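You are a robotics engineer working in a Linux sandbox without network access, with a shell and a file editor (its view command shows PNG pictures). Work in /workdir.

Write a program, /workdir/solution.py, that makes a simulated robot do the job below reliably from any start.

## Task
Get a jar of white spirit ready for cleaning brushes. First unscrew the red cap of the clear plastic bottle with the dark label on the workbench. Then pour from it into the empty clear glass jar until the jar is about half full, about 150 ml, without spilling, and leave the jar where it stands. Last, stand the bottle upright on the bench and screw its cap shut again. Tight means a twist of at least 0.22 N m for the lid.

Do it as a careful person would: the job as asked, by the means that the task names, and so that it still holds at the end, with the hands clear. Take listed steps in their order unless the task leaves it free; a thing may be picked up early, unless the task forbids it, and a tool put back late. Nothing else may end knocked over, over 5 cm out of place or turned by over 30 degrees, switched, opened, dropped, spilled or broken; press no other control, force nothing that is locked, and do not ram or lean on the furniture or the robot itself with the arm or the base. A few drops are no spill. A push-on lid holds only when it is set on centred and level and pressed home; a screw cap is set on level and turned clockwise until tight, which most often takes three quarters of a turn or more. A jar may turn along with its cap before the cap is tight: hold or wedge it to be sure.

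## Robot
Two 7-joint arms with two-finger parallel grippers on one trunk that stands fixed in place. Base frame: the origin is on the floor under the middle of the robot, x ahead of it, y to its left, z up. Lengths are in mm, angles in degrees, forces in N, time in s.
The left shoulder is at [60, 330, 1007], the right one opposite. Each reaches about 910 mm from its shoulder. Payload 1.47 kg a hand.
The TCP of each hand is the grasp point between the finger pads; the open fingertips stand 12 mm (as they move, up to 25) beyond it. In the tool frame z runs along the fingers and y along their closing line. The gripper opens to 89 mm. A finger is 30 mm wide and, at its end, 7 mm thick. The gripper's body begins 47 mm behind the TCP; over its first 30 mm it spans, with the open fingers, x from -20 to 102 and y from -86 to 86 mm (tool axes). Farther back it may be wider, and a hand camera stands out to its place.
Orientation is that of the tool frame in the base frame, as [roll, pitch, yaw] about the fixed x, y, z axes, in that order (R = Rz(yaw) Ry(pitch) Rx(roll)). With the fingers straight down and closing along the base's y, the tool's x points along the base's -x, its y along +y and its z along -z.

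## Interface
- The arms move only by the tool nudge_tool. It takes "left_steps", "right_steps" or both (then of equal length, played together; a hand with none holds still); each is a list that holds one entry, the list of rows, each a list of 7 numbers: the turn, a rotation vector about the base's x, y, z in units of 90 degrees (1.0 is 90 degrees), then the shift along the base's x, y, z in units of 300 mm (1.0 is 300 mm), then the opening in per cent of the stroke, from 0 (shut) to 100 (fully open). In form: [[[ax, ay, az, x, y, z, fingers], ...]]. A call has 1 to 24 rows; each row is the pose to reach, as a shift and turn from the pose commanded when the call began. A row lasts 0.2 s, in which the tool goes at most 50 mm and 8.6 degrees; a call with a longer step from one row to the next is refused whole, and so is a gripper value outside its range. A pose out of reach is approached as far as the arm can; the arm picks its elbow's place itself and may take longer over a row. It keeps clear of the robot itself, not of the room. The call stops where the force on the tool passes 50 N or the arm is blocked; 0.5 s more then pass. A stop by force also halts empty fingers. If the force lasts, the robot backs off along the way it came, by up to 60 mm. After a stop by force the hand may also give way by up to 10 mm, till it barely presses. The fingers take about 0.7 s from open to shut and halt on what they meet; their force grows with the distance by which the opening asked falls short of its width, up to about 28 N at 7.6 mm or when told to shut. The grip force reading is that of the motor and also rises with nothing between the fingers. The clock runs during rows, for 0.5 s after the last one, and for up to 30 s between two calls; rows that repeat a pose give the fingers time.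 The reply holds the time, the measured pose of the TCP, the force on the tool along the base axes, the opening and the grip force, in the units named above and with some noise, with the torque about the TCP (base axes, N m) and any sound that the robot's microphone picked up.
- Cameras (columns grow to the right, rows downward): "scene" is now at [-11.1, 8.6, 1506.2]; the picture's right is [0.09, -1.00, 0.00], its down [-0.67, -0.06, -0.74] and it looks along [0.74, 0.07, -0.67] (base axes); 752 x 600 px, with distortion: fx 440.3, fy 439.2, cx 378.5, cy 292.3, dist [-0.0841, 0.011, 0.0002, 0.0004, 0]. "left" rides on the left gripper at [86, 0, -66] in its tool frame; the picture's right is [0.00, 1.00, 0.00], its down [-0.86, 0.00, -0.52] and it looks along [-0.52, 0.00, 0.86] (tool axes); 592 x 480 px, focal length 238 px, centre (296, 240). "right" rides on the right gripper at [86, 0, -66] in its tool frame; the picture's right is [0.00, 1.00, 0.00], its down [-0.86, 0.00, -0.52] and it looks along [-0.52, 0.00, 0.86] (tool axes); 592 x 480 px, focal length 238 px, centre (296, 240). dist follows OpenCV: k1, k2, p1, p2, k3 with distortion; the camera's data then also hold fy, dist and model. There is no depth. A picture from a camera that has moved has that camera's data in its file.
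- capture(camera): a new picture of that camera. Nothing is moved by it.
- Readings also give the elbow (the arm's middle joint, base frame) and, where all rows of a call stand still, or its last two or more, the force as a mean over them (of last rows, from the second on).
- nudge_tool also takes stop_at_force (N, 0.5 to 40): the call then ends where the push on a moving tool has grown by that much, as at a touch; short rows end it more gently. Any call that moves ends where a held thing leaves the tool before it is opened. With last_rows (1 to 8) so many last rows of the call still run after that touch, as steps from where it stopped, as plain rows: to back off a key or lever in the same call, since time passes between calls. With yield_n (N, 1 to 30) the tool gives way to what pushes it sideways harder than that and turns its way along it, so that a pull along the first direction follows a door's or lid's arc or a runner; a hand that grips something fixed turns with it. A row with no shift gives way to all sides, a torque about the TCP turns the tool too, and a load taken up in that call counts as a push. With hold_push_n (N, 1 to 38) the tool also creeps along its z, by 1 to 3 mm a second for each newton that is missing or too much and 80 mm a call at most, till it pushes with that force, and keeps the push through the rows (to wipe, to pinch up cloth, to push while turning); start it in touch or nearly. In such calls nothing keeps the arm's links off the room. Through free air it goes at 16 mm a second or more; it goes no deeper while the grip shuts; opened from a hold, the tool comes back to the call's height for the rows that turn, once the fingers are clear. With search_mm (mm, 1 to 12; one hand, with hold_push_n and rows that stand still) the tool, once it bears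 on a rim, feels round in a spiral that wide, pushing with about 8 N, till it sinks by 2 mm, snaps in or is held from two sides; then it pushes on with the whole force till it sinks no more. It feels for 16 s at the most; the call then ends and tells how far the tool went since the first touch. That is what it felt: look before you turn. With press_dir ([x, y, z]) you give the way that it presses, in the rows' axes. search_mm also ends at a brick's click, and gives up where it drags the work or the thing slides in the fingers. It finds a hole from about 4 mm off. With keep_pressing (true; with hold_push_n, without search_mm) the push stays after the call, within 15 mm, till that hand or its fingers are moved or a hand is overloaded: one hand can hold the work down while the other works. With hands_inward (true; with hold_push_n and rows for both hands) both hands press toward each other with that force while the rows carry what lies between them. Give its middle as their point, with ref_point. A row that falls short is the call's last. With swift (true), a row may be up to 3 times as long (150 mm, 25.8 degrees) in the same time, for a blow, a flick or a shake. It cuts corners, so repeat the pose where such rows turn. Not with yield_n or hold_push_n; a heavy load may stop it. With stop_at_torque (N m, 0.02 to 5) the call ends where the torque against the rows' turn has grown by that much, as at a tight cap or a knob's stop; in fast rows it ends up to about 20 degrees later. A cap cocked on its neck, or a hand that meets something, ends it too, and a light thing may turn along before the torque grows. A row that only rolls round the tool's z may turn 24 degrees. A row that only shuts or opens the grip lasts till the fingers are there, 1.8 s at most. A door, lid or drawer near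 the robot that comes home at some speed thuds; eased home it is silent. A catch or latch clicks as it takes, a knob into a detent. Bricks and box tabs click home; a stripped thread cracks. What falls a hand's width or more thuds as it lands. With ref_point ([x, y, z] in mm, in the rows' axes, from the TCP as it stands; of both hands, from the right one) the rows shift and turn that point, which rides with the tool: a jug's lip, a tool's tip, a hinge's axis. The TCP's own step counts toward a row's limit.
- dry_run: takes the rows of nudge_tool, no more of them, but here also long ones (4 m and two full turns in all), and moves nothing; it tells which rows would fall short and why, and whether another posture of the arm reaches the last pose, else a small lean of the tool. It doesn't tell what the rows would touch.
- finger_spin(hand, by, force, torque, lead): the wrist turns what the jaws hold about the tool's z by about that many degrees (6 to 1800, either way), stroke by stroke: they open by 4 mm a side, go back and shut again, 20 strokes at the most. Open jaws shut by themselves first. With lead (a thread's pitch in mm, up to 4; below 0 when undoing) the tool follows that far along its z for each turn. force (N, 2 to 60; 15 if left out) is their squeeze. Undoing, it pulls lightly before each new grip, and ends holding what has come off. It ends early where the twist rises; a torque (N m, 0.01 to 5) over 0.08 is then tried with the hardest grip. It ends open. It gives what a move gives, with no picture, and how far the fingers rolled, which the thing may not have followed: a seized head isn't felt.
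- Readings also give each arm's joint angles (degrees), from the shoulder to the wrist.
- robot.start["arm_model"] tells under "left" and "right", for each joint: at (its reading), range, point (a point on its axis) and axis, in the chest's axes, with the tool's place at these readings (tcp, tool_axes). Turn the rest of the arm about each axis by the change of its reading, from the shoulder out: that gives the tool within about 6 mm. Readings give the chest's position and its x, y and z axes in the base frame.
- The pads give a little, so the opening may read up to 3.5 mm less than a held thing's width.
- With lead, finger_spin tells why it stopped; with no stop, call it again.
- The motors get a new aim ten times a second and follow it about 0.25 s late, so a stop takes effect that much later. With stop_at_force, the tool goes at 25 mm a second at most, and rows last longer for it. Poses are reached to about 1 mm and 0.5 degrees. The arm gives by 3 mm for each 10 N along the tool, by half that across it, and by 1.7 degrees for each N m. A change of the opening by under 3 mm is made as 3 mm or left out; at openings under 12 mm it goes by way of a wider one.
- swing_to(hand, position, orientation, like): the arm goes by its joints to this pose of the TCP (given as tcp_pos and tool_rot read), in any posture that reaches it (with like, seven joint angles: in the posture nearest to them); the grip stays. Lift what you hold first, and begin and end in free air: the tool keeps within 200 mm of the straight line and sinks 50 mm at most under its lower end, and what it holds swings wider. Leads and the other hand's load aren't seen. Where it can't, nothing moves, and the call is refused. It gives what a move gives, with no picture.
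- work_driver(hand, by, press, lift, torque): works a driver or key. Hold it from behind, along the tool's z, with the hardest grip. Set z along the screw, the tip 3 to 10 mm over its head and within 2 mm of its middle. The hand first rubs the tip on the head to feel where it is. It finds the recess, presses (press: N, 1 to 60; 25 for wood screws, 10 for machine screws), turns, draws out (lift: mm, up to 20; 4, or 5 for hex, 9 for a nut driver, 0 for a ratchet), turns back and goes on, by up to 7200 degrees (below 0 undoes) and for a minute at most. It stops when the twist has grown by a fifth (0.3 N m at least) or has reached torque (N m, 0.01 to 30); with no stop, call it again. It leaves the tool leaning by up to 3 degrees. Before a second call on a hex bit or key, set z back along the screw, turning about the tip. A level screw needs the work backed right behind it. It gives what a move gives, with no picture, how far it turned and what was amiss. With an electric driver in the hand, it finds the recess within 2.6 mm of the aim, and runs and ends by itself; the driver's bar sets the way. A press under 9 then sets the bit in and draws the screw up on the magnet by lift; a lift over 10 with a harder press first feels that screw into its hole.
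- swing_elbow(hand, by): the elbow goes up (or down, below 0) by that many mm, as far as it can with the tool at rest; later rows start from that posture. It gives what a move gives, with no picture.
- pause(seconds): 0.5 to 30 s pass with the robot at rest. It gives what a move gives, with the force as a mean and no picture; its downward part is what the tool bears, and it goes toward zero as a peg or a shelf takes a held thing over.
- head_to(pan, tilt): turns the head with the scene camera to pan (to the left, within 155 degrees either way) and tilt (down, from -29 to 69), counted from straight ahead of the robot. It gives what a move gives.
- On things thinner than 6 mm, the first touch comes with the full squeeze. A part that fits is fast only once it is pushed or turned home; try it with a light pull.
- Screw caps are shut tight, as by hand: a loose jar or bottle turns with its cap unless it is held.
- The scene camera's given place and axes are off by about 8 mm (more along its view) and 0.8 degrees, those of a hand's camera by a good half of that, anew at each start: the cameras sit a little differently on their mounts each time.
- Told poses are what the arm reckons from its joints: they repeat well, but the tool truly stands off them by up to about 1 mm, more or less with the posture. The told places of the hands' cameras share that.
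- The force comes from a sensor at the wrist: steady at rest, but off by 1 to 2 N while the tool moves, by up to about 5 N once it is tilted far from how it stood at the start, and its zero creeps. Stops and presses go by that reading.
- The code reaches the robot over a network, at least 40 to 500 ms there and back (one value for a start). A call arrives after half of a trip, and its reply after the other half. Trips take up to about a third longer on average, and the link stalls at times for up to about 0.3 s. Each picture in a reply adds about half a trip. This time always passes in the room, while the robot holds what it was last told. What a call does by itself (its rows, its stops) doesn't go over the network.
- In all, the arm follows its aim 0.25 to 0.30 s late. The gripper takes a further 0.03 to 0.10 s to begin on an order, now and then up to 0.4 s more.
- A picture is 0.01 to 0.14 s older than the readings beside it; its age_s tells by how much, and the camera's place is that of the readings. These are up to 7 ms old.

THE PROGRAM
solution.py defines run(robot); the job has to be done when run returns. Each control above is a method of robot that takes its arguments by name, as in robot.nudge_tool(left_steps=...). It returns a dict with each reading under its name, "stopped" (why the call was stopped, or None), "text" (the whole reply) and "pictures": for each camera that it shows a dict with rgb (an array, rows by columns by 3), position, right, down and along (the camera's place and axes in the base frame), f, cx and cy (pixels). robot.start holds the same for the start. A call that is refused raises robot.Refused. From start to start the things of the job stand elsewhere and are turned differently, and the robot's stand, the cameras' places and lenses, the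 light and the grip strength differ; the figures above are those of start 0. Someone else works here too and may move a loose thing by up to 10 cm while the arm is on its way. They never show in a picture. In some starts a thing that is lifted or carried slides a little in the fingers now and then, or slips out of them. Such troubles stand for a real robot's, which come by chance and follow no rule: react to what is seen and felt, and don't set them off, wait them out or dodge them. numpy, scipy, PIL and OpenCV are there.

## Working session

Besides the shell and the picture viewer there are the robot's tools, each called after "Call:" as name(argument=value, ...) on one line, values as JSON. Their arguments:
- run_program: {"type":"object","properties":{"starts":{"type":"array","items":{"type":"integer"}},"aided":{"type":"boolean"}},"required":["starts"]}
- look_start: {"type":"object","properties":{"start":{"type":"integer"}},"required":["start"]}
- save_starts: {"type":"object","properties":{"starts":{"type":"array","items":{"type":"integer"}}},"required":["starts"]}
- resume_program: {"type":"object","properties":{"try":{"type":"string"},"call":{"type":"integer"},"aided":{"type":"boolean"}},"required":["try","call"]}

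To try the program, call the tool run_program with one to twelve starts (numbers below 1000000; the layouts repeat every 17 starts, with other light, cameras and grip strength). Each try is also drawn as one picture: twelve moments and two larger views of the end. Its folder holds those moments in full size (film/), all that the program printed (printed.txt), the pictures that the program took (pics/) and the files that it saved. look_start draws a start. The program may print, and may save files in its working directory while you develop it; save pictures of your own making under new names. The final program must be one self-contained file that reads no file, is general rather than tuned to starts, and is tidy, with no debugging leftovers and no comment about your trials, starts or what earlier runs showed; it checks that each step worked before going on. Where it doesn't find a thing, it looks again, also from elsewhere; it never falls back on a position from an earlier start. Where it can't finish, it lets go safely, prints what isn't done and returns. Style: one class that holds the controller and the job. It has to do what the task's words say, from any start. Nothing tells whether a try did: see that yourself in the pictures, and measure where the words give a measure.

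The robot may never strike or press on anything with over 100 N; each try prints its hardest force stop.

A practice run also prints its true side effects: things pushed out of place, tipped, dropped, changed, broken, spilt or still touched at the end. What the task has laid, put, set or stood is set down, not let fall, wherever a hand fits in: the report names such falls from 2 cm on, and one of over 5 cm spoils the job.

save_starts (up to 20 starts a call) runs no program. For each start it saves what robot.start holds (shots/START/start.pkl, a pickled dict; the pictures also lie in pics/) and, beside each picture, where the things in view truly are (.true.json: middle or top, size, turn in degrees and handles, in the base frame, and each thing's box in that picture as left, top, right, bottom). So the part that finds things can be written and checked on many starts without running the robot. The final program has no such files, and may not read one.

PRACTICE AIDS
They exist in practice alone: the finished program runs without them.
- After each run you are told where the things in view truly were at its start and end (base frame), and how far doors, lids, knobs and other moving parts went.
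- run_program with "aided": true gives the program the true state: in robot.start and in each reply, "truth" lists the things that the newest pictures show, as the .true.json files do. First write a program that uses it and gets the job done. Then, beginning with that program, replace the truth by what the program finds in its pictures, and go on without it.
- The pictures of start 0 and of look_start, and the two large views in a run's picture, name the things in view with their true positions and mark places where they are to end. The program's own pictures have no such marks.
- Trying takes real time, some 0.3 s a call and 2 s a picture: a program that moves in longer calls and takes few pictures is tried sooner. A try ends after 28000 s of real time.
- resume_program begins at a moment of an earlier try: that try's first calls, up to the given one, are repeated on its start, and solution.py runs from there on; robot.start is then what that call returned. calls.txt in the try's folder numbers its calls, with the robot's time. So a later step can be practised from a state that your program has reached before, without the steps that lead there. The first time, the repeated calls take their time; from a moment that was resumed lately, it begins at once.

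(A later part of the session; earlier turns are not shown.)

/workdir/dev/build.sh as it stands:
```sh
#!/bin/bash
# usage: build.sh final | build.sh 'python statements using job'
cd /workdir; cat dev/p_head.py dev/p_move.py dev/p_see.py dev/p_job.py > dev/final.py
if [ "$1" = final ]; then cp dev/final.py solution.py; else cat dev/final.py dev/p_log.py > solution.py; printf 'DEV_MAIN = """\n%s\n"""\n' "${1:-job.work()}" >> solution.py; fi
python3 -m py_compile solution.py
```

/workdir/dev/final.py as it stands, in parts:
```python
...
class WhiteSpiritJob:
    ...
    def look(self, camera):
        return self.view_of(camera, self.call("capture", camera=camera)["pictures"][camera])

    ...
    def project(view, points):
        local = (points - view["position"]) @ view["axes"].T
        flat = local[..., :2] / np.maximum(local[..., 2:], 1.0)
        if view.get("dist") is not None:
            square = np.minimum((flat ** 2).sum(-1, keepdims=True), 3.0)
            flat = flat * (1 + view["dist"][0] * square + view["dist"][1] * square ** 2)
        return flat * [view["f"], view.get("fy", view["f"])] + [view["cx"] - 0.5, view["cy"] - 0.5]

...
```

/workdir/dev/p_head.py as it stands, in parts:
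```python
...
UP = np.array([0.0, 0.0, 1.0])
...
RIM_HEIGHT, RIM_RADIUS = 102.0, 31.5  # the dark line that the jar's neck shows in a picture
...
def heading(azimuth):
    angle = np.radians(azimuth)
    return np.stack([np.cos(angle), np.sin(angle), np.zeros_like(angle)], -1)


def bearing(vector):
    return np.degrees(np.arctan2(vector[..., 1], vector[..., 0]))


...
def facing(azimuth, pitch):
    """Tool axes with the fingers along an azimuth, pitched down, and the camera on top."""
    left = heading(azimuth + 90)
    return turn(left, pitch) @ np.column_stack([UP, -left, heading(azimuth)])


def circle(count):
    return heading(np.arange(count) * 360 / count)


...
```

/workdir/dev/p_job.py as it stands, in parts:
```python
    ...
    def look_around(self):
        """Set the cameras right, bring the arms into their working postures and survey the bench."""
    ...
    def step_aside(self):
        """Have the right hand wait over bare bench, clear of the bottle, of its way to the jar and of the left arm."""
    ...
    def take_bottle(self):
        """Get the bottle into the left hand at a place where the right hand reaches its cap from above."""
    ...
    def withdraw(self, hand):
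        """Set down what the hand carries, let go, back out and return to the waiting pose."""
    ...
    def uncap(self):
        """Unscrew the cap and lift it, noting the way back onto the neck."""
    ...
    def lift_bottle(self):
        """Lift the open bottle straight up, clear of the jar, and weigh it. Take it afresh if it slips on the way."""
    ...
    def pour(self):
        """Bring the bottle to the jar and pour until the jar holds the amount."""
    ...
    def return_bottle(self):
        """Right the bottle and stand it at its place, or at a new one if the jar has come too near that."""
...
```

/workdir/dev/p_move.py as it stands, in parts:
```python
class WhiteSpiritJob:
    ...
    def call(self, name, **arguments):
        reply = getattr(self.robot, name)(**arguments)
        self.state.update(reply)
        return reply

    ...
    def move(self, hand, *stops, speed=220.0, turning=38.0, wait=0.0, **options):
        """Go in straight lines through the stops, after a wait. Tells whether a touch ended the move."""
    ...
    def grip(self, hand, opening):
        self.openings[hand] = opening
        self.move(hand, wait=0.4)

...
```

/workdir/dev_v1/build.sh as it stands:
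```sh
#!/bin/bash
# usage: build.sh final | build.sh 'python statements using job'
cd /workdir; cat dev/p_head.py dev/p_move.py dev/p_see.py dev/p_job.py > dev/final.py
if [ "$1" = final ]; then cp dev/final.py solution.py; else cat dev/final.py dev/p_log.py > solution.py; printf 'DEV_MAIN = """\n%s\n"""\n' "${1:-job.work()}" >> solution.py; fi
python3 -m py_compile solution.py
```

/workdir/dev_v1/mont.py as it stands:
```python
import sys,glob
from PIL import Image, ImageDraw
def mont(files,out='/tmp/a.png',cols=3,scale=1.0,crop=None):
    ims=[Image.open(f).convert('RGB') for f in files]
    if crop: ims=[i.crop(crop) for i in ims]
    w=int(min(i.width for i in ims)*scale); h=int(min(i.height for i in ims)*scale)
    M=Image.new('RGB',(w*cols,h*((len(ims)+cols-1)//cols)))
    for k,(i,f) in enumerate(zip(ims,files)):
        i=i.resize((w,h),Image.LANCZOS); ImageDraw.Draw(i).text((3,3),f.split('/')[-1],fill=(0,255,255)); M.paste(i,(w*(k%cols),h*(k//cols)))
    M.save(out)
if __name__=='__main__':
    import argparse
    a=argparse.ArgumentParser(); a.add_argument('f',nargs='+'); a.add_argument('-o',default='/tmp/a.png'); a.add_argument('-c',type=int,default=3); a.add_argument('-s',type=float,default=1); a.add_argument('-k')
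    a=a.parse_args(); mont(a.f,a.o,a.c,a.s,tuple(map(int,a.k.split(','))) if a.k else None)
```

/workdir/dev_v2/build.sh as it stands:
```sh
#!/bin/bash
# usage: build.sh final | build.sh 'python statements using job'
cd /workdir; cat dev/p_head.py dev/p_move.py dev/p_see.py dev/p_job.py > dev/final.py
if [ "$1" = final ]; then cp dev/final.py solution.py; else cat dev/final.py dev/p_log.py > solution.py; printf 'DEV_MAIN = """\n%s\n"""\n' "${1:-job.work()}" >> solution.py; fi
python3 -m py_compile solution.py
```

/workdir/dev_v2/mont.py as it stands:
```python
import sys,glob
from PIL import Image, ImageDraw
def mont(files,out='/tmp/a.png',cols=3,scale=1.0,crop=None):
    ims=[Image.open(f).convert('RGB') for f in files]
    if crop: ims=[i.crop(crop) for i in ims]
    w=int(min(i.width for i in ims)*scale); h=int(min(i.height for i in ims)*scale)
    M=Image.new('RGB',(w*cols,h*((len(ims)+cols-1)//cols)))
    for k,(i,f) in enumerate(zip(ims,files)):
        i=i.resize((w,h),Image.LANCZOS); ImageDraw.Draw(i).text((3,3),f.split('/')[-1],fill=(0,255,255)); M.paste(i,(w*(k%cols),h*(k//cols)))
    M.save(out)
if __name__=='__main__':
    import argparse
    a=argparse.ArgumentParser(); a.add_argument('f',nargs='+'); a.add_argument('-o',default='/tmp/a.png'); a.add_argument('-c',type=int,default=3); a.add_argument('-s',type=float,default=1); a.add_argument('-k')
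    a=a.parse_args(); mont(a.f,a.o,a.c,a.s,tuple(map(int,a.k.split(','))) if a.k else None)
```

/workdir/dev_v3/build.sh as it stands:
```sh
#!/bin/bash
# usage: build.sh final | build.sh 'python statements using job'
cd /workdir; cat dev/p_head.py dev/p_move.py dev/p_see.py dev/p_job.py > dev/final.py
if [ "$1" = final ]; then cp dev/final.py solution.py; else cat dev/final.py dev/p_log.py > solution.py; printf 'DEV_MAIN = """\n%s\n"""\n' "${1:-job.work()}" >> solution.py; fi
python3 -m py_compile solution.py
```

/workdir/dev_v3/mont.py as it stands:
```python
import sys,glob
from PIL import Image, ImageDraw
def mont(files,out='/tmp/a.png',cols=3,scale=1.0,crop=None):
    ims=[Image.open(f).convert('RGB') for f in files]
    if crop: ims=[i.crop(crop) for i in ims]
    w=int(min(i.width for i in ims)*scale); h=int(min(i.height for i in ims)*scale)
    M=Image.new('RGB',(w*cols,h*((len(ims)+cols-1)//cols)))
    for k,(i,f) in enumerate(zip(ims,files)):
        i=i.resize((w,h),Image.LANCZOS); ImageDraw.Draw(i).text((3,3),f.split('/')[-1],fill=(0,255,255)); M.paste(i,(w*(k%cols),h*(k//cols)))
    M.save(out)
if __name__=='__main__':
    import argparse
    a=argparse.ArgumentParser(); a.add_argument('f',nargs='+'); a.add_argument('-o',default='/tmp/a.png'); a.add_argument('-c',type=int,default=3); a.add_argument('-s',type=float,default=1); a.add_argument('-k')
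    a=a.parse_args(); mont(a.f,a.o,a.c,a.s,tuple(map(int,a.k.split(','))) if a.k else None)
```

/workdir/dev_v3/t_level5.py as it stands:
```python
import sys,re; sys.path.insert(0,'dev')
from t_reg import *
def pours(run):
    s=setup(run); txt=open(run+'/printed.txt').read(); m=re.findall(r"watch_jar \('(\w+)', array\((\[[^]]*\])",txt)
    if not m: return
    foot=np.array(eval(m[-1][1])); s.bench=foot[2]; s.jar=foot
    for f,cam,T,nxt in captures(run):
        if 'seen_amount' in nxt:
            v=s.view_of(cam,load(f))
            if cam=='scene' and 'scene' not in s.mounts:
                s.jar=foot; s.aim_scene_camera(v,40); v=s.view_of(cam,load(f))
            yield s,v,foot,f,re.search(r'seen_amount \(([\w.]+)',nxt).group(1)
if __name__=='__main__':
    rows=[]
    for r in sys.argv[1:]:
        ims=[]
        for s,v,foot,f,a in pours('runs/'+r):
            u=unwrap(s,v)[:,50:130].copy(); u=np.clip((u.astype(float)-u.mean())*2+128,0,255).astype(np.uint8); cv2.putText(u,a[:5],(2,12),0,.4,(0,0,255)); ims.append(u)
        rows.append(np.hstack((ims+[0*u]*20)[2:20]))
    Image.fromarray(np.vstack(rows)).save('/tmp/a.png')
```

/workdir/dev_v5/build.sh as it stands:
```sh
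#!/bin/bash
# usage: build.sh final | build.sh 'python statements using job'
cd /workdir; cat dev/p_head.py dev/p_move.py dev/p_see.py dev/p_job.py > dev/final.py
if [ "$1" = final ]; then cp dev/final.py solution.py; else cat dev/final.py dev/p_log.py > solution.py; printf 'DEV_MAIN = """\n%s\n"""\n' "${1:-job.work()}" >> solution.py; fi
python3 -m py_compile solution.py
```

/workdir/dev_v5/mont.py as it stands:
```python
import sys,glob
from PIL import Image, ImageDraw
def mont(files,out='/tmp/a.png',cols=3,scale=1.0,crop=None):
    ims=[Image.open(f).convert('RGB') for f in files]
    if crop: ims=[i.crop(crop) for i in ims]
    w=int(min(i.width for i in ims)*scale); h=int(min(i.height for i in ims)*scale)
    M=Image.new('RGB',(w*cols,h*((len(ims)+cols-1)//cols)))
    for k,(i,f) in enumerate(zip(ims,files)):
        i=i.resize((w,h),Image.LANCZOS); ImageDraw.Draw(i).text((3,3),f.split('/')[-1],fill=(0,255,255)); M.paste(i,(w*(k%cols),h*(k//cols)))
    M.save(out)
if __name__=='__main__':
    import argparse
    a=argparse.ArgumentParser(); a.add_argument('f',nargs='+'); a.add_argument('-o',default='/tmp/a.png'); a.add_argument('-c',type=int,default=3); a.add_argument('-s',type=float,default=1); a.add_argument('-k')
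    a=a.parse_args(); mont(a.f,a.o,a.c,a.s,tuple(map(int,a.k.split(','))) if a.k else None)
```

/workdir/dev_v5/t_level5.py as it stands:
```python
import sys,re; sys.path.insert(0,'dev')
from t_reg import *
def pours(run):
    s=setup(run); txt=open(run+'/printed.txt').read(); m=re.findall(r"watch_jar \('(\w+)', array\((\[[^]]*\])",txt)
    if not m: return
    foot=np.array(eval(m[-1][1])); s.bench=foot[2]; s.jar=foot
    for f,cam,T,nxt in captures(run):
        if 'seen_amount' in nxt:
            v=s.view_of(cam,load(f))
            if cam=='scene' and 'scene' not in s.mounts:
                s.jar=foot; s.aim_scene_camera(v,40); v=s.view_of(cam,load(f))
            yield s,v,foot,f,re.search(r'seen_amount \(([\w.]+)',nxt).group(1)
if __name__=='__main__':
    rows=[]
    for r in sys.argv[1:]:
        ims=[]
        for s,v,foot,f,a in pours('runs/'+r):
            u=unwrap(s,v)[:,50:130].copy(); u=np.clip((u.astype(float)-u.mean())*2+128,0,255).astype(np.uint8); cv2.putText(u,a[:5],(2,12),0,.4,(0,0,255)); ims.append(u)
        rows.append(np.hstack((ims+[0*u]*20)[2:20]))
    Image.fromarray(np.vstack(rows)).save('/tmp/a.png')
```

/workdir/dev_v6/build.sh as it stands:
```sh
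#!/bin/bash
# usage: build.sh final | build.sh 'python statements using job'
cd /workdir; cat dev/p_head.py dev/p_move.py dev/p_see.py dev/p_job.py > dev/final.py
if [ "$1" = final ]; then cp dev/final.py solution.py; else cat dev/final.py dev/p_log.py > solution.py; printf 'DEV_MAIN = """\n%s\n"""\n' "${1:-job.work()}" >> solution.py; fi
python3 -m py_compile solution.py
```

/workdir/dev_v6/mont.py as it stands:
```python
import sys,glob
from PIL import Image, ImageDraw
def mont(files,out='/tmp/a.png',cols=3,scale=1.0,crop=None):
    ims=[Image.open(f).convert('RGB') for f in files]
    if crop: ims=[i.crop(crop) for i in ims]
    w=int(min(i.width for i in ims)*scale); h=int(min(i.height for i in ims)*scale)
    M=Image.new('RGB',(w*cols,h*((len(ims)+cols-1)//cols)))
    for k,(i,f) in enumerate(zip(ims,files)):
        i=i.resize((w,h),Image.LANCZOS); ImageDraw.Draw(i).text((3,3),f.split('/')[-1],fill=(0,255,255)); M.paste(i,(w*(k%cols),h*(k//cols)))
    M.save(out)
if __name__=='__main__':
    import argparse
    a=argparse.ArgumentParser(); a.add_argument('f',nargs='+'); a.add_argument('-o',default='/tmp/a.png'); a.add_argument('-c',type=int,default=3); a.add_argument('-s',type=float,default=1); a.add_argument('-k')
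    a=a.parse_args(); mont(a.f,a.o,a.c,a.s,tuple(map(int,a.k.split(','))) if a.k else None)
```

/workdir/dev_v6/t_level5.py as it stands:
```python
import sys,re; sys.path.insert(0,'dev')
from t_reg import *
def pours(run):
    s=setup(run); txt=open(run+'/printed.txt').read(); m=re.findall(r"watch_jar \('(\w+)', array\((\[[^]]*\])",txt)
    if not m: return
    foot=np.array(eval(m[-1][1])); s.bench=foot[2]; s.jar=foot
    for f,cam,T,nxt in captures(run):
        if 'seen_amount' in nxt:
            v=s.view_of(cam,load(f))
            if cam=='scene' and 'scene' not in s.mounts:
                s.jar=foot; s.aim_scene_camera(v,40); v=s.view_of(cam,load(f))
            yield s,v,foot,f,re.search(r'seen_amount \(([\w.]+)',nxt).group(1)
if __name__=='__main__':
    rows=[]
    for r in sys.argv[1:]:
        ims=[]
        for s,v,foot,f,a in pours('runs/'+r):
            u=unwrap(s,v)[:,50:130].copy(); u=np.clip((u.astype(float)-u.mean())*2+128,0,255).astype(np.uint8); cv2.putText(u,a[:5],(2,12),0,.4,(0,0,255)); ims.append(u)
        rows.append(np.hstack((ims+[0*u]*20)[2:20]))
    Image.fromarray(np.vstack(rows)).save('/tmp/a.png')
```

```bash
cd /workdir && sed -n 1,60p dev/t_reg.py | cut -c1-220 && cat > dev/t_rc.py <<'EOF'
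import sys,re; sys.path.insert(0,'dev')
from t_level5 import *
JARS={0:(646,0),1:(725,244),2:(664,284),3:(715,193),4:(658,14),5:(547,304),6:(671,130),7:(778,324),8:(765,191),9:(596,41),10:(624,236),11:(709,26),12:(641,259),13:(746,174),14:(726,216),15:(552,-50),16:(621,-13)}
if __name__=='__main__':
    rows=[]
    for r in sys.argv[1:]:
        L=list(pours('runs/'+r)); n=int(r.split('start')[1]); T=np.r_[JARS[n%17],780.]+[.5,.5,0]; row=[]
        for (s,v,foot,f,a),draw in ((L[0],0),(L[0],1),(L[-1],0),(L[-1],1)):
            c=s.project(v,T+60*UP).astype(int); k=5; x0,y0=max(c[0]-32,0),max(c[1]-32,0)
            im=np.zeros((64,64,3),np.uint8); part=v['rgb'][y0:y0+64,x0:x0+64]; im[:part.shape[0],:part.shape[1]]=part
            im=cv2.resize(im,None,fx=k,fy=k,interpolation=cv2.INTER_CUBIC)
            if draw:
                for F,col in ((T,(0,255,0)),(foot,(255,0,255))):
                    for h,rad in ((RIM_HEIGHT,RIM_RADIUS),(0,37),(45,34.5)):
                        for p in (s.project(v,F+h*UP+rad*circle(24))-[x0,y0]+.5)*k: cv2.circle(im,tuple(p.astype(int).tolist()),1,col,-1)
            cv2.putText(im,f'{r} {c} {a[:5]}',(4,14),0,.45,(255,255,255),1); row.append(im)
        rows.append(np.hstack(row))
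    Image.fromarray(np.vstack(rows)).save('/tmp/a.png')
EOF
python3 dev/t_rc.py 028_start5 028_start201 012_start24 028_start206
```

```text
"""replay the red-thing detections of logged runs against the logged truth"""
import sys,re; sys.path.insert(0,'dev')
from t_level import *
from multiprocessing import Pool
def captures(run):
    L=open(run+'/printed.txt').read().splitlines(); pics=[f for f in sorted(glob.glob(run+'/pics/*.png')) if '/000_' not in f]
    idx=[i for i,l in enumerate(L) if re.search(r' capture (left|right|scene)',l)]
    assert 0<=len(pics)-len(idx)<=1
    for i,f in zip(idx,pics):
        T={k:(np.array(eval(v),float),t) for k,v,t in re.findall(r'(bottle|jar|lid)=(\[[^]]*\])/(\w+)',L[i])}
        nxt=[]
        for l in L[i+1:]:
            if l.startswith('#'): break
            nxt.append(l)
        yield f,f[:-4].split('_')[-1],T,' '.join(nxt)
def one(run):
    s=setup(run); out=[]
    for f,cam,T,nxt in captures(run):
        d=load(f); v=s.view_of(cam,d)
        if ('check_bottle' in nxt or 'bottle is not where' in nxt or 'cap_height' in nxt) and 'lid' in T:
            B=T['lid'][0]-[0,0,235.3]; k=s.spot_red(v,CAPPED_OUTLINE,B+[3,3,0],(3,100,100))[0]; out.append(('capped'+cam,f,None if k is None else k-B))
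        elif 'find_mouth' in nxt and 'bottle' in T and 'find_neck' not in nxt:
            p,R=toolpose(d); s.pose=lambda h:(p,R); s.look=lambda c:v
            if not hasattr(s,'mouth'): s.mouth=np.array([113.,0,0])
            ok=s.find_mouth(); up=T['bottle'][1]=='0'
            out.append(('ring',f,(p+R@s.mouth*(1-121.7/np.linalg.norm(s.mouth))-T['bottle'][0])@R if ok else None))
        elif 'find_neck' in nxt and 'bottle' in T:
            p,R=toolpose(d); s.pose=lambda h:(p,R); s.look=lambda c:v; B=T['bottle'][0]-[0,0,121.7]; s.bottle=p*[1,1,0]+781*UP
            ok=s.find_neck(60); out.append(('neck',f,s.bottle-B if ok else None))
        elif 'cap_offset' in nxt and 'lid' in T:
            p,R=toolpose(d); s.pose=lambda h:(p,R); k=s.cap_offset(v)
            if np.linalg.norm(T['lid'][0]-p)<40: out.append(('held',f,None if k is None else (p+R@k-T['lid'][0]-[0,0,9.7])@R))
    return out
if __name__=='__main__':
    R=sum(Pool(2).map(one,[r for a in sys.argv[1:] for r in sorted(glob.glob(f'runs/{a}_start*'))]),[])
    for kind in sorted({r[0] for r in R}):
        E=np.array([r[2] for r in R if r[0]==kind and r[2] is not None]); print(kind,len(E),E.mean(0),E.std(0),np.abs(E).max(0),'missed',[r[1][5:-4].replace('/pics','') for r in R if r[0]==kind and r[2] is None])
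        print('   worst',[(r[1][5:-4].replace('/pics',''),r[2].round(0).tolist()) for r in sorted([r for r in R if r[0]==kind and r[2] is not None],key=lambda r:-np.linalg.norm(r[2]))[:4]])
```

View /tmp/a.png

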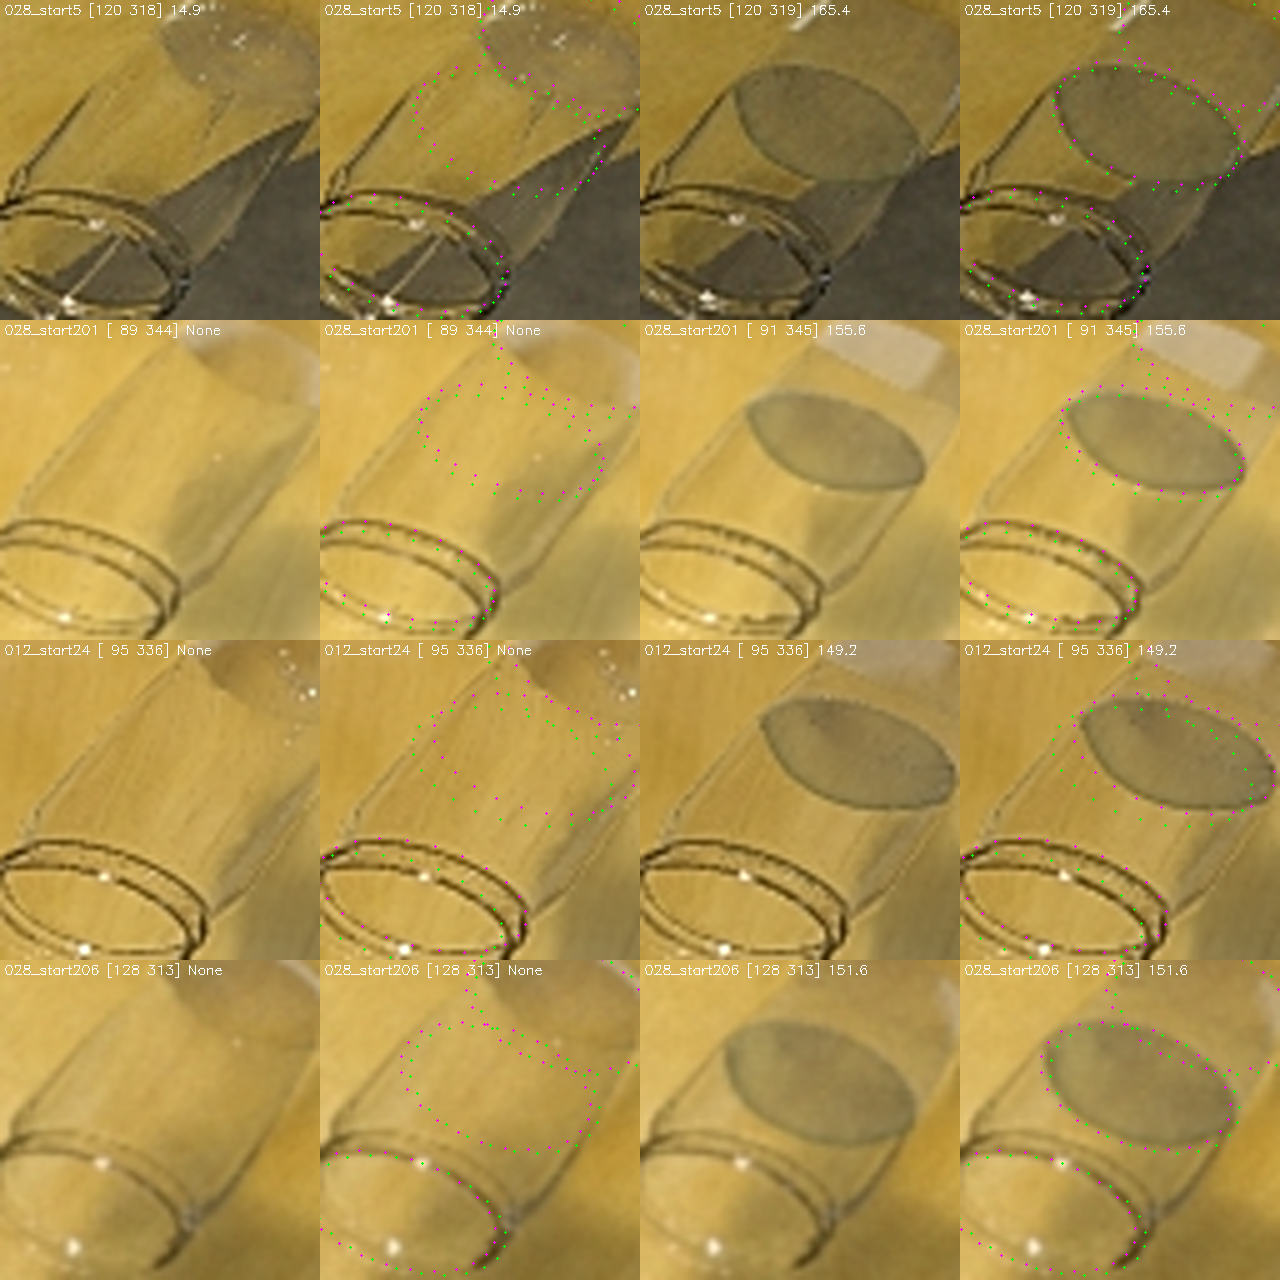

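```bash
cd /workdir && cat > dev/weigh.txt <<'EOF'
def long(tag):
    f = job.call("pause", seconds=5)["left_mean force"][2]; print("WEIGH", tag, job.state["time"], f)
def lift(old=job.lift_bottle):
    job.step_aside(); job.grip("left", 100.); long("zero0"); job.grip("left", 0.); old(); long("full")
def release(old=job.release_bottle):
    if job.amount > 50: long("after")
    old()
    if job.amount > 50: long("zero1")
job.lift_bottle, job.release_bottle = lift, release
job.look_around(); job.take_bottle(); job.uncap(); job.lift_bottle(); job.pour(); job.return_bottle()
job.withdraw("left"); job.look("scene")
az = bearing(job.jar - job.shoulders["left"])
for back, up, pitch in ((130, 140, 25), (110, 85, 20), (75, 75, 20)):
    job.move("left", (job.jar + 280 * UP - 130 * heading(az), facing(az, 25))) if back == 130 else None
    job.move("left", (job.jar + up * UP - back * heading(az), facing(az, pitch)), speed=100); job.look("left")
print("MOUNTS", {k: (a.round(2).tolist(), b.round(5).tolist()) for k, (a, b) in job.mounts.items()}, "said", job.amount)
EOF
dev/build.sh "$(cat dev/weigh.txt)"
```

```text
(no output)
```

Call:
run_program(starts=[5,201,206,212,24,220,23,209], aided=true)

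```text
start 5: the program crashed; ended at 255 s after 124 calls; force stops 0; side effects: white spirit/cap is still touched; picture: runs/029_start5/film.png
truly, at the start (base frame, mm): white spirit bottle middle [639.0, 54.0, 901.0], turned 22.0 degrees; brush jar middle [547.0, 304.0, 834.0], turned 7.0 degrees; lid middle [639.0, 54.0, 1015.0], turned 22.0 degrees
truly, at the end (base frame, mm): white spirit bottle middle [622.0, -126.0, 901.0], turned 7.0 degrees; brush jar middle [547.0, 304.0, 834.0], turned 7.0 degrees; lid middle [599.0, -300.0, 1075.0], turned -179.0 degrees; pencil middle [700.0, -570.0, 784.0], turned -78.0 degrees; bench brush middle [809.0, -653.0, 810.0], turned 110.0 degrees
.2] F=[0.4, 0.5, -0.5] w=72.8/34.0 q=[53, 36, -19, 108, -1, -54, 12]
#113 [2s] t=219.3 capture left TRUE bottle=[622, -121, 1054]/1 sh jar=[547, 304, 834]/0 lid=[599, -300, 1075]/1
    find_mouth (True, array([108.3,   2.8,  -3.3]))
#114 [8s] t=223.1 nudge_tool left p=[622.8, -127.2, 954.1] F=[0.3, 0.7, -0.5] w=72.8/34.0 q=[52, 52, -18, 104, 3, -64, 13]
#115 [12s] t=229.0 pause left p=[623.1, -126.8, 954.6] F=[0.35, 0.81, -0.53] w=72.8/34.0 q=[52, 52, -18, 104, 3, -64, 13]
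WEIGH after 229.0 -0.53
#116 [10s] t=233.6 nudge_tool left p=[623.1, -126.9, 913.8] F=[0.3, 0.6, 0.1] w=72.8/34.0 q=[51, 58, -17, 100, 4, -67, 13] STOP: stopped in row 18 (left hand): the force on the tool changed by as much as was asked
#117 [3s] t=235.2 nudge_tool left p=[623.3, -126.9, 914.1] F=[0.42, 0.61, 1.56] w=88.7/34.0 q=[51, 58, -17, 100, 4, -67, 13]
#118 [10s] t=241.1 pause left p=[623.3, -126.9, 914.1] F=[0.46, 0.58, 1.93] w=88.7/34.0 q=[51, 58, -17, 100, 4, -67, 13]
WEIGH zero1 241.1 1.93
#119 [3s] t=242.5 nudge_tool left p=[623.3, -126.9, 914.1] F=[0.43, 0.57, 1.93] w=88.7/34.0 q=[51, 58, -17, 100, 4, -67, 13]
#120 [4s] t=244.2 nudge_tool left p=[563.7, -80.0, 913.5] F=[0.2, 0.4, 2.3] w=88.7/34.0 q=[53, 51, -16, 119, 4, -78, 12]
#121 [9s] t=248.8 nudge_tool left p=[679.7, 400.6, 1189.6] F=[1.2, 0.9, 2.2] w=88.7/34.0 q=[25, 7, -41, 127, -22, -46, 20]
#122 [3s] t=248.8 capture scene TRUE bottle=[622, -126, 901]/0 sh jar=[547, 304, 834]/0 lid=[599, -300, 1075]/1
#123 [6s] t=252.2 nudge_tool left p=[413.5, 312.7, 1061.0] F=[1.1, 0.9, 1.4] w=88.7/34.0 q=[3, -65, 8, 181, 18, -2, -11]
#124 [5s] t=254.9 nudge_tool left p=[413.9, 313.0, 1016.5] F=[1.0, 0.7, 1.7] w=88.7/34.0 q=[-13, -60, 37, 172, 114, 9, -84] {'left hand out of reach, approached as far as the arm can': "row 3 (row 3: the arm would meet the robot's body; short by 15.0 mm and 0.0 degrees)"}
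Traceback (most recent call last):
  File "solution.py", line 1178, in run
    exec(DEV_MAIN, dict(globals(), job=job, robot=robot))
    ~~~~^^^^^^^^^^^^^^^^^^^^^^^^^^^^^^^^^^^^^^^^^^^^^^^^^
  File "<string>", line 16, in <module>
  File "solution.py", line 168, in move
    raise RuntimeError(f"the {hand} hand's move ended early: {stopped or 'out of reach'}")
RuntimeError: the left hand's move ended early: out of reach

start 201: the program ran to its end; ended at 234 s after 115 calls; force stops 0; side effects: white spirit/cap is still touched; picture: runs/029_start201/film.png
truly, at the start (base frame, mm): white spirit bottle middle [596.0, -332.0, 901.0], turned -94.0 degrees; brush jar middle [726.0, 216.0, 834.0], turned 141.0 degrees; lid middle [596.0, -332.0, 1015.0], turned -94.0 degrees
truly, at the end (base frame, mm): white spirit bottle middle [568.0, -300.0, 901.0], turned -91.0 degrees; brush jar middle [726.0, 216.0, 834.0], turned 141.0 degrees; lid middle [600.0, -480.0, 1071.0], turned 73.0 degrees; pencil middle [700.0, -620.0, 784.0], turned -78.0 degrees; bench brush middle [808.0, -704.0, 810.0], turned 110.0 degrees
62, 59]
#111 [2s] t=228.6 capture left TRUE bottle=[568, -300, 901]/0 sh jar=[726, 216, 834]/0 lid=[600, -480, 1071]/0
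#112 [4s] t=230.8 nudge_tool left p=[619.5, 233.7, 866.8] F=[0.8, 1.4, -0.2] w=88.7/34.4 q=[65, 64, -65, 140, -10, -70, 58]
#113 [2s] t=230.8 capture left TRUE bottle=[568, -300, 901]/0 sh jar=[726, 216, 834]/0 lid=[600, -480, 1071]/0
#114 [3s] t=232.8 nudge_tool left p=[653.2, 228.1, 856.7] F=[0.7, 1.3, 0.2] w=88.7/34.4 q=[61, 66, -62, 133, -9, -67, 59]
#115 [2s] t=232.8 capture left TRUE bottle=[568, -300, 901]/0 sh jar=[726, 216, 834]/0 lid=[600, -480, 1071]/0
MOUNTS {'left': ([-0.06, 1.0, -4.44], [[0.99998, -0.00588, 0.0029], [0.00584, 0.99988, 0.01411], [-0.00299, -0.01409, 0.9999]]), 'right': ([1.17, -2.35, 1.6], [[0.99998, -0.00572, -0.00192], [0.00573, 0.99998, 0.00324], [0.0019, -0.00325, 0.99999]]), 'scene': ([0.0, 0.0, 0.0], [[0.99994, 0.00506, 0.0099], [-0.00518, 0.99991, 0.01208], [-0.00984, -0.01213, 0.99988]])} said 148.09205820654427
real end 20:11:21

start 206: the program ran to its end; ended at 215 s after 117 calls; force stops 0; side effects: white spirit/cap is still touched; picture: runs/029_start206/film.png
truly, at the start (base frame, mm): white spirit bottle middle [701.0, -103.0, 901.0], turned 5.0 degrees; brush jar middle [664.0, 284.0, 834.0], turned -129.0 degrees; lid middle [701.0, -103.0, 1015.0], turned 5.0 degrees
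truly, at the end (base frame, mm): white spirit bottle middle [620.0, -124.0, 901.0], turned 6.0 degrees; brush jar middle [664.0, 284.0, 834.0], turned -129.0 degrees; lid middle [650.0, -299.0, 1070.0], turned 171.0 degrees; pencil middle [750.0, -620.0, 784.0], turned -78.0 degrees
, 11]
#113 [1s] t=211.4 capture left TRUE bottle=[620, -124, 901]/0 sh jar=[664, 284, 834]/0 lid=[650, -299, 1070]/1
#114 [3s] t=213.3 nudge_tool left p=[554.0, 294.2, 865.3] F=[1.6, -1.2, -0.3] w=88.7/34.4 q=[38, 38, -35, 154, -3, -77, 22]
#115 [1s] t=213.3 capture left TRUE bottle=[620, -124, 901]/0 sh jar=[664, 284, 834]/0 lid=[650, -299, 1070]/1
#116 [2s] t=214.9 nudge_tool left p=[588.8, 291.2, 855.0] F=[1.2, -1.2, -0.1] w=88.7/34.4 q=[36, 42, -34, 147, -3, -74, 23]
#117 [1s] t=214.9 capture left TRUE bottle=[620, -124, 901]/0 sh jar=[664, 284, 834]/0 lid=[650, -299, 1070]/1
MOUNTS {'left': ([-0.76, 0.85, -1.47], [[0.99997, -0.00011, 0.00819], [0.00013, 1.0, -0.00164], [-0.00819, 0.00164, 0.99997]]), 'right': ([-0.91, 1.87, -7.3], [[0.99999, -0.00244, 0.00349], [0.00243, 0.99999, 0.00293], [-0.00349, -0.00292, 0.99999]]), 'scene': ([0.0, 0.0, 0.0], [[0.99998, -0.00272, 0.00572], [0.0028, 0.9999, -0.01413], [-0.00568, 0.01414, 0.99988]])} said 146.50951107200333
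real end 20:11:29

start 212: the program ran to its end; ended at 177 s after 105 calls; force stops 0; side effects: white spirit/cap is still touched; picture: runs/029_start212/film.png
truly, at the start (base frame, mm): white spirit bottle middle [593.0, -193.0, 901.0], turned -172.0 degrees; brush jar middle [765.0, 191.0, 834.0], turned -58.0 degrees; lid middle [593.0, -193.0, 1015.0], turned -172.0 degrees
truly, at the end (base frame, mm): white spirit bottle middle [582.0, -181.0, 901.0], turned -179.0 degrees; brush jar middle [765.0, 191.0, 834.0], turned -58.0 degrees; lid middle [660.0, -360.0, 1070.0], turned -6.0 degrees; pencil middle [750.0, -620.0, 784.0], turned -78.0 degrees; bench brush middle [859.0, -703.0, 810.0], turned 110.0 degrees
69]
#101 [2s] t=173.6 capture left TRUE bottle=[582, -181, 901]/0 sh jar=[765, 191, 834]/0 lid=[660, -360, 1070]/0
#102 [4s] t=175.3 nudge_tool left p=[658.9, 212.1, 864.2] F=[-0.4, -1.3, -0.4] w=88.9/33.9 q=[64, 71, -68, 131, -12, -67, 66]
#103 [2s] t=175.3 capture left TRUE bottle=[582, -181, 901]/0 sh jar=[765, 191, 834]/0 lid=[660, -360, 1070]/0
#104 [2s] t=176.6 nudge_tool left p=[693.2, 205.2, 853.5] F=[-0.4, -1.1, -0.6] w=88.9/33.9 q=[60, 72, -66, 122, -12, -63, 66]
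#105 [2s] t=176.6 capture left TRUE bottle=[582, -181, 901]/0 sh jar=[765, 191, 834]/0 lid=[660, -360, 1070]/0
MOUNTS {'left': ([-1.42, -0.45, 9.88], [[1.0, 0.00234, -0.00189], [-0.00235, 0.99999, -0.00274], [0.00189, 0.00274, 0.99999]]), 'right': ([2.24, -3.03, -1.27], [[1.0, 0.00157, -0.00101], [-0.00156, 0.99995, 0.01027], [0.00102, -0.01027, 0.99995]]), 'scene': ([0.0, 0.0, 0.0], [[0.99982, 0.00308, 0.01884], [-0.00319, 0.99998, 0.00595], [-0.01882, -0.00601, 0.9998]])} said 154.64703683430406
real end 20:07:56

start 24: the program ran to its end; ended at 251 s after 116 calls; force stops 0; side effects: white spirit/cap is still touched; picture: runs/029_start24/film.png
truly, at the start (base frame, mm): white spirit bottle middle [731.0, 24.0, 901.0], turned -36.0 degrees; brush jar middle [778.0, 324.0, 834.0], turned 140.0 degrees; lid middle [731.0, 24.0, 1015.0], turned -36.0 degrees
truly, at the end (base frame, mm): white spirit bottle middle [615.0, -109.0, 901.0], turned -48.0 degrees; brush jar middle [778.0, 324.0, 834.0], turned 140.0 degrees; lid middle [668.0, -290.0, 1073.0], turned 134.0 degrees; pencil middle [750.0, -570.0, 784.0], turned -78.0 degrees; bench brush middle [859.0, -653.0, 810.0], turned 110.0 degrees
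#112 [2s] t=244.9 capture left TRUE bottle=[615, -109, 901]/0 sh jar=[778, 324, 834]/0 lid=[668, -290, 1073]/2
#113 [4s] t=247.5 nudge_tool left p=[667.5, 322.4, 866.0] F=[-0.4, -0.6, 0.2] w=88.8/34.0 q=[54, 70, -68, 131, -12, -67, 65]
#114 [2s] t=247.5 capture left TRUE bottle=[615, -109, 901]/0 sh jar=[778, 324, 834]/0 lid=[668, -290, 1073]/2
#115 [4s] t=249.7 nudge_tool left p=[703.0, 321.5, 856.5] F=[-0.2, 0.0, 0.2] w=88.8/34.0 q=[50, 72, -65, 123, -11, -63, 65]
#116 [2s] t=249.7 capture left TRUE bottle=[615, -109, 901]/0 sh jar=[778, 324, 834]/0 lid=[668, -290, 1073]/1
MOUNTS {'left': ([-0.98, -4.79, -1.63], [[0.99998, -0.00204, 0.00622], [0.00194, 0.99987, 0.01629], [-0.00625, -0.01628, 0.99985]]), 'right': ([3.12, -3.23, 14.47], [[0.99997, 0.00545, -0.005], [-0.00548, 0.99997, -0.00558], [0.00497, 0.00561, 0.99997]]), 'scene': ([0.0, 0.0, 0.0], [[0.99997, 0.00242, 0.00793], [-0.00249, 0.99996, 0.0081], [-0.00791, -0.00812, 0.99994]])} said 149.15587907395624
real end 20:13:13

start 220: the program ran to its end; ended at 191 s after 131 calls; force stops 0; side effects: white spirit/cap is still touched; picture: runs/029_start220/film.png
truly, at the start (base frame, mm): white spirit bottle middle [655.0, -219.0, 901.0], turned -85.0 degrees; brush jar middle [621.0, -13.0, 834.0], turned 105.0 degrees; lid middle [655.0, -219.0, 1015.0], turned -85.0 degrees
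truly, at the end (base frame, mm): white spirit bottle middle [652.0, -230.0, 901.0], turned -77.0 degrees; brush jar middle [621.0, -13.0, 834.0], turned 105.0 degrees; lid middle [660.0, -410.0, 1071.0], turned 78.0 degrees; pencil middle [750.0, -670.0, 784.0], turned -78.0 degrees; bench brush middle [858.0, -754.0, 810.0], turned 110.0 degrees
27, -66, 61]
#126 [2s] t=188.6 capture left TRUE bottle=[652, -230, 901]/0 sh jar=[621, -13, 834]/0 lid=[660, -410, 1071]/0
#127 [3s] t=189.8 nudge_tool left p=[523.4, 45.9, 864.0] F=[-0.4, 0.7, 0.8] w=88.9/34.6 q=[89, 66, -66, 144, -9, -74, 60]
#128 [2s] t=189.8 capture left TRUE bottle=[652, -230, 901]/0 sh jar=[621, -13, 834]/0 lid=[660, -410, 1071]/0
#129 [2s] t=190.9 nudge_tool left p=[553.1, 27.3, 853.7] F=[-0.2, 0.7, 0.5] w=88.9/34.6 q=[85, 68, -64, 137, -9, -70, 60]
#130 [2s] t=190.9 capture left TRUE bottle=[652, -230, 901]/0 sh jar=[621, -13, 834]/0 lid=[660, -410, 1071]/0
MOUNTS {'left': ([0.01, 3.52, 3.02], [[0.99998, 0.00565, 0.00361], [-0.00562, 0.99995, -0.00827], [-0.00366, 0.00825, 0.99996]]), 'right': ([-2.77, 5.23, -3.18], [[0.99997, -0.00204, 0.00695], [0.00205, 1.0, -0.00192], [-0.00694, 0.00193, 0.99997]]), 'scene': ([0.0, 0.0, 0.0], [[1.0, -0.00095, 0.00246], [0.00097, 0.99999, -0.00524], [-0.00246, 0.00524, 0.99998]])} said 158.31213823243894
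real end 20:08:41

start 23: the program ran to its end; ended at 199 s after 115 calls; force stops 0; side effects: white spirit/cap is still touched; picture: runs/029_start23/film.png
truly, at the start (base frame, mm): white spirit bottle middle [812.0, 2.0, 901.0], turned 80.0 degrees; brush jar middle [671.0, 130.0, 834.0], turned -131.0 degrees
truly, at the end (base frame, mm): white spirit bottle middle [619.0, -111.0, 901.0], turned 67.0 degrees; brush jar middle [671.0, 130.0, 834.0], turned -131.0 degrees; lid middle [670.0, -300.0, 1076.0], turned -126.0 degrees
67, 64]
#111 [3s] t=195.5 capture left TRUE bottle=[619, -111, 901]/0 sh jar=[671, 130, 834]/0 lid=[670, -300, 1076]/1
#112 [3s] t=197.0 nudge_tool left p=[567.8, 161.3, 868.0] F=[-0.5, -2.7, -1.0] w=88.7/34.1 q=[78, 68, -68, 146, -9, -75, 62]
#113 [2s] t=197.0 capture left TRUE bottle=[619, -111, 901]/0 sh jar=[671, 130, 834]/0 lid=[670, -300, 1076]/1
#114 [3s] t=198.3 nudge_tool left p=[601.1, 150.4, 857.2] F=[-0.9, -2.5, -1.1] w=88.7/34.1 q=[74, 69, -66, 139, -9, -71, 62]
#115 [2s] t=198.3 capture left TRUE bottle=[619, -111, 901]/0 sh jar=[671, 130, 834]/0 lid=[670, -300, 1076]/1
MOUNTS {'left': ([-1.14, -1.04, 3.18], [[0.99999, -0.00333, 0.00209], [0.00333, 0.99999, -0.0008], [-0.00209, 0.00081, 1.0]]), 'right': ([3.77, -2.24, 1.89], [[0.99995, 0.00058, -0.00952], [-0.00056, 1.0, 0.00262], [0.00952, -0.00261, 0.99995]]), 'scene': ([0.0, 0.0, 0.0], [[0.99999, 0.00208, 0.00427], [-0.00204, 0.99995, -0.00985], [-0.00429, 0.00984, 0.99994]])} said 137.5041884990896
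real end 20:08:58

start 209: the program crashed; ended at 231 s after 128 calls; force stops 0; side effects: white spirit/cap is still touched; picture: runs/029_start209/film.png
truly, at the start (base frame, mm): white spirit bottle middle [639.0, 54.0, 901.0], turned 22.0 degrees; brush jar middle [547.0, 304.0, 834.0], turned 7.0 degrees; lid middle [639.0, 54.0, 1015.0], turned 22.0 degrees
truly, at the end (base frame, mm): white spirit bottle middle [615.0, -115.0, 901.0], turned 9.0 degrees; brush jar middle [547.0, 304.0, 834.0], turned 7.0 degrees; lid middle [620.0, -300.0, 1070.0], turned 173.0 degrees; pencil middle [700.0, -570.0, 784.0], turned -78.0 degrees; bench brush middle [808.0, -654.0, 810.0], turned 110.0 degrees
.4, -3.7] w=73.6/34.4 q=[53, 36, -20, 109, -2, -53, 13]
#117 [2s] t=196.8 capture left TRUE bottle=[619, -117, 1055]/1 sh jar=[547, 304, 834]/0 lid=[620, -301, 1070]/0
    find_mouth (True, array([110.2,  -0.4,  -7.7]))
#118 [6s] t=199.5 nudge_tool left p=[620.7, -119.0, 953.1] F=[2.0, -2.2, -3.2] w=73.6/34.4 q=[52, 51, -19, 106, 2, -65, 14]
#119 [11s] t=205.2 pause left p=[620.5, -119.0, 952.8] F=[1.95, -2.07, -3.38] w=73.6/34.4 q=[52, 51, -19, 106, 2, -65, 14]
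WEIGH after 205.2 -3.38
#120 [10s] t=209.5 nudge_tool left p=[620.2, -119.2, 912.2] F=[2.2, -2.3, -1.6] w=73.6/34.4 q=[52, 58, -17, 102, 4, -68, 13] STOP: stopped in row 18 (left hand): the force on the tool changed by as much as was asked
#121 [2s] t=210.9 nudge_tool left p=[620.3, -119.2, 912.2] F=[1.98, -2.17, -1.58] w=88.8/34.4 q=[52, 58, -17, 102, 4, -68, 13]
#122 [5s] t=216.7 pause left p=[620.3, -119.2, 912.2] F=[1.99, -2.2, -1.55] w=88.8/34.4 q=[52, 58, -17, 102, 4, -68, 13]
WEIGH zero1 216.7 -1.55
#123 [3s] t=217.9 nudge_tool left p=[620.2, -119.2, 912.2] F=[1.97, -2.22, -1.56] w=88.8/34.4 q=[52, 58, -17, 102, 4, -68, 13]
#124 [3s] t=219.3 nudge_tool left p=[560.8, -72.3, 912.3] F=[1.8, -2.8, -1.5] w=88.8/34.4 q=[53, 51, -17, 120, 3, -79, 13]
#125 [9s] t=223.7 nudge_tool left p=[679.7, 400.2, 1189.8] F=[2.0, -2.7, 1.1] w=88.8/34.4 q=[30, 8, -47, 127, -23, -46, 23]
#126 [2s] t=223.7 capture scene TRUE bottle=[615, -115, 901]/0 sh jar=[547, 304, 834]/0 lid=[620, -300, 1070]/0
#127 [7s] t=227.2 nudge_tool left p=[413.0, 318.2, 1060.7] F=[1.4, -2.4, 0.8] w=88.8/34.4 q=[2, -65, 8, 181, 20, -1, -12]
#128 [7s] t=230.5 nudge_tool left p=[412.9, 317.9, 1014.7] F=[1.0, -2.3, 0.5] w=88.8/34.4 q=[-13, -60, 37, 172, 115, 9, -84] {'left hand out of reach, approached as far as the arm can': "row 3 (row 3: the arm would meet the robot's body; short by 7.0 mm and 0.0 degrees)"}
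Traceback (most recent call last):
  File "solution.py", line 1178, in run
    exec(DEV_MAIN, dict(globals(), job=job, robot=robot))
    ~~~~^^^^^^^^^^^^^^^^^^^^^^^^^^^^^^^^^^^^^^^^^^^^^^^^^
  File "<string>", line 16, in <module>
  File "solution.py", line 168, in move
    raise RuntimeError(f"the {hand} hand's move ended early: {stopped or 'out of reach'}")
RuntimeError: the left hand's move ended early: out of reach
```

```bash
cd /workdir && cat > /tmp/w.py <<'EOF'
import glob,re
for r in sorted(glob.glob('runs/029_start*')):
    t=open(r+'/printed.txt').read(); W={}
    for k,tt,f in re.findall(r'WEIGH (\w+) ([\d.]+) ([-\d.]+)',t): W[k]=float(f)
    full=W['zero0']-W['full']; after=W['zero1']-W['after']
    print(r,W,'full %.2f after %.2f poured %.2f N = %.0f ml'%(full,after,full-after,(full-after)/.00765),'direct %.0f'%((W['after']-W['full'])/.00765),re.findall(r'fill \(([\d.]+)',t),re.findall(r'watch_jar (.*)',t))
EOF
python3 /tmp/w.py; python3 dev/t_end.py 029 2>/dev/null | cut -c1-100; python3 dev/mont.py $(for s in 201 206 212 24; do ls runs/029_start$s/pics/*left.png | tail -3; done) -c 3 -s 0.8
```

```text
runs/029_start201 {'zero0': 1.48, 'full': -2.47, 'after': -1.32, 'zero1': 1.66} full 3.95 after 2.98 poured 0.97 N = 127 ml direct 150 ['148.1'] ["('scene', array([727. , 214. , 781.9]))"]
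runs/029_start206 {'zero0': -0.69, 'full': -3.96, 'after': -2.67, 'zero1': -0.73} full 3.27 after 1.94 poured 1.33 N = 174 ml direct 169 ['146.5'] ["('right', array([668. , 285. , 780.2]))"]
runs/029_start209 {'zero0': -1.72, 'full': -5.05, 'after': -3.38, 'zero1': -1.55} full 3.33 after 1.83 poured 1.50 N = 196 ml direct 218 ['151.8'] ["('right', array([544. , 304. , 780.2]))"]
runs/029_start212 {'zero0': -0.87, 'full': -4.24, 'after': -3.08, 'zero1': -1.01} full 3.37 after 2.07 poured 1.30 N = 170 ml direct 152 ['154.6'] ["('scene', array([770. , 190. , 779.5]))"]
runs/029_start220 {'zero0': 0.83, 'full': -2.71, 'after': -1.3, 'zero1': 0.99} full 3.54 after 2.29 poured 1.25 N = 163 ml direct 184 ['158.3'] ["('scene', array([621. , -12. , 778.8]))"]
runs/029_start23 {'zero0': -0.99, 'full': -4.45, 'after': -3.25, 'zero1': -0.98} full 3.46 after 2.27 poured 1.19 N = 156 ml direct 157 ['137.5'] ["('right', array([669. , 125. , 783.3]))"]
runs/029_start24 {'zero0': 0.38, 'full': -3.11, 'after': -2.11, 'zero1': -0.03} full 3.49 after 2.08 poured 1.41 N = 184 ml direct 131 ['149.2'] ["('right', array([772. , 310. , 781.2]))"]
runs/029_start5 {'zero0': 1.79, 'full': -1.71, 'after': -0.53, 'zero1': 1.93} full 3.50 after 2.46 poured 1.04 N = 136 ml direct 154 ['154.8'] ["('right', array([550. , 299. , 781.1]))"]
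runs/029_start201 measured (own scene picture, last frame) [None, None] said []
runs/029_start206 measured (own scene picture, last frame) [153, 155] said []
runs/029_start209 measured (own scene picture, last frame) [159, 155] said []
runs/029_start212 measured (own scene picture, last frame) [162, 165] said []
runs/029_start220 measured (own scene picture, last frame) [158, 157] said []
runs/029_start23 measured (own scene picture, last frame) [140, 142] said []
runs/029_start24 measured (own scene picture, last frame) [122, None] said []
runs/029_start5 measured (own scene picture, last frame) [124, 126] said []
```

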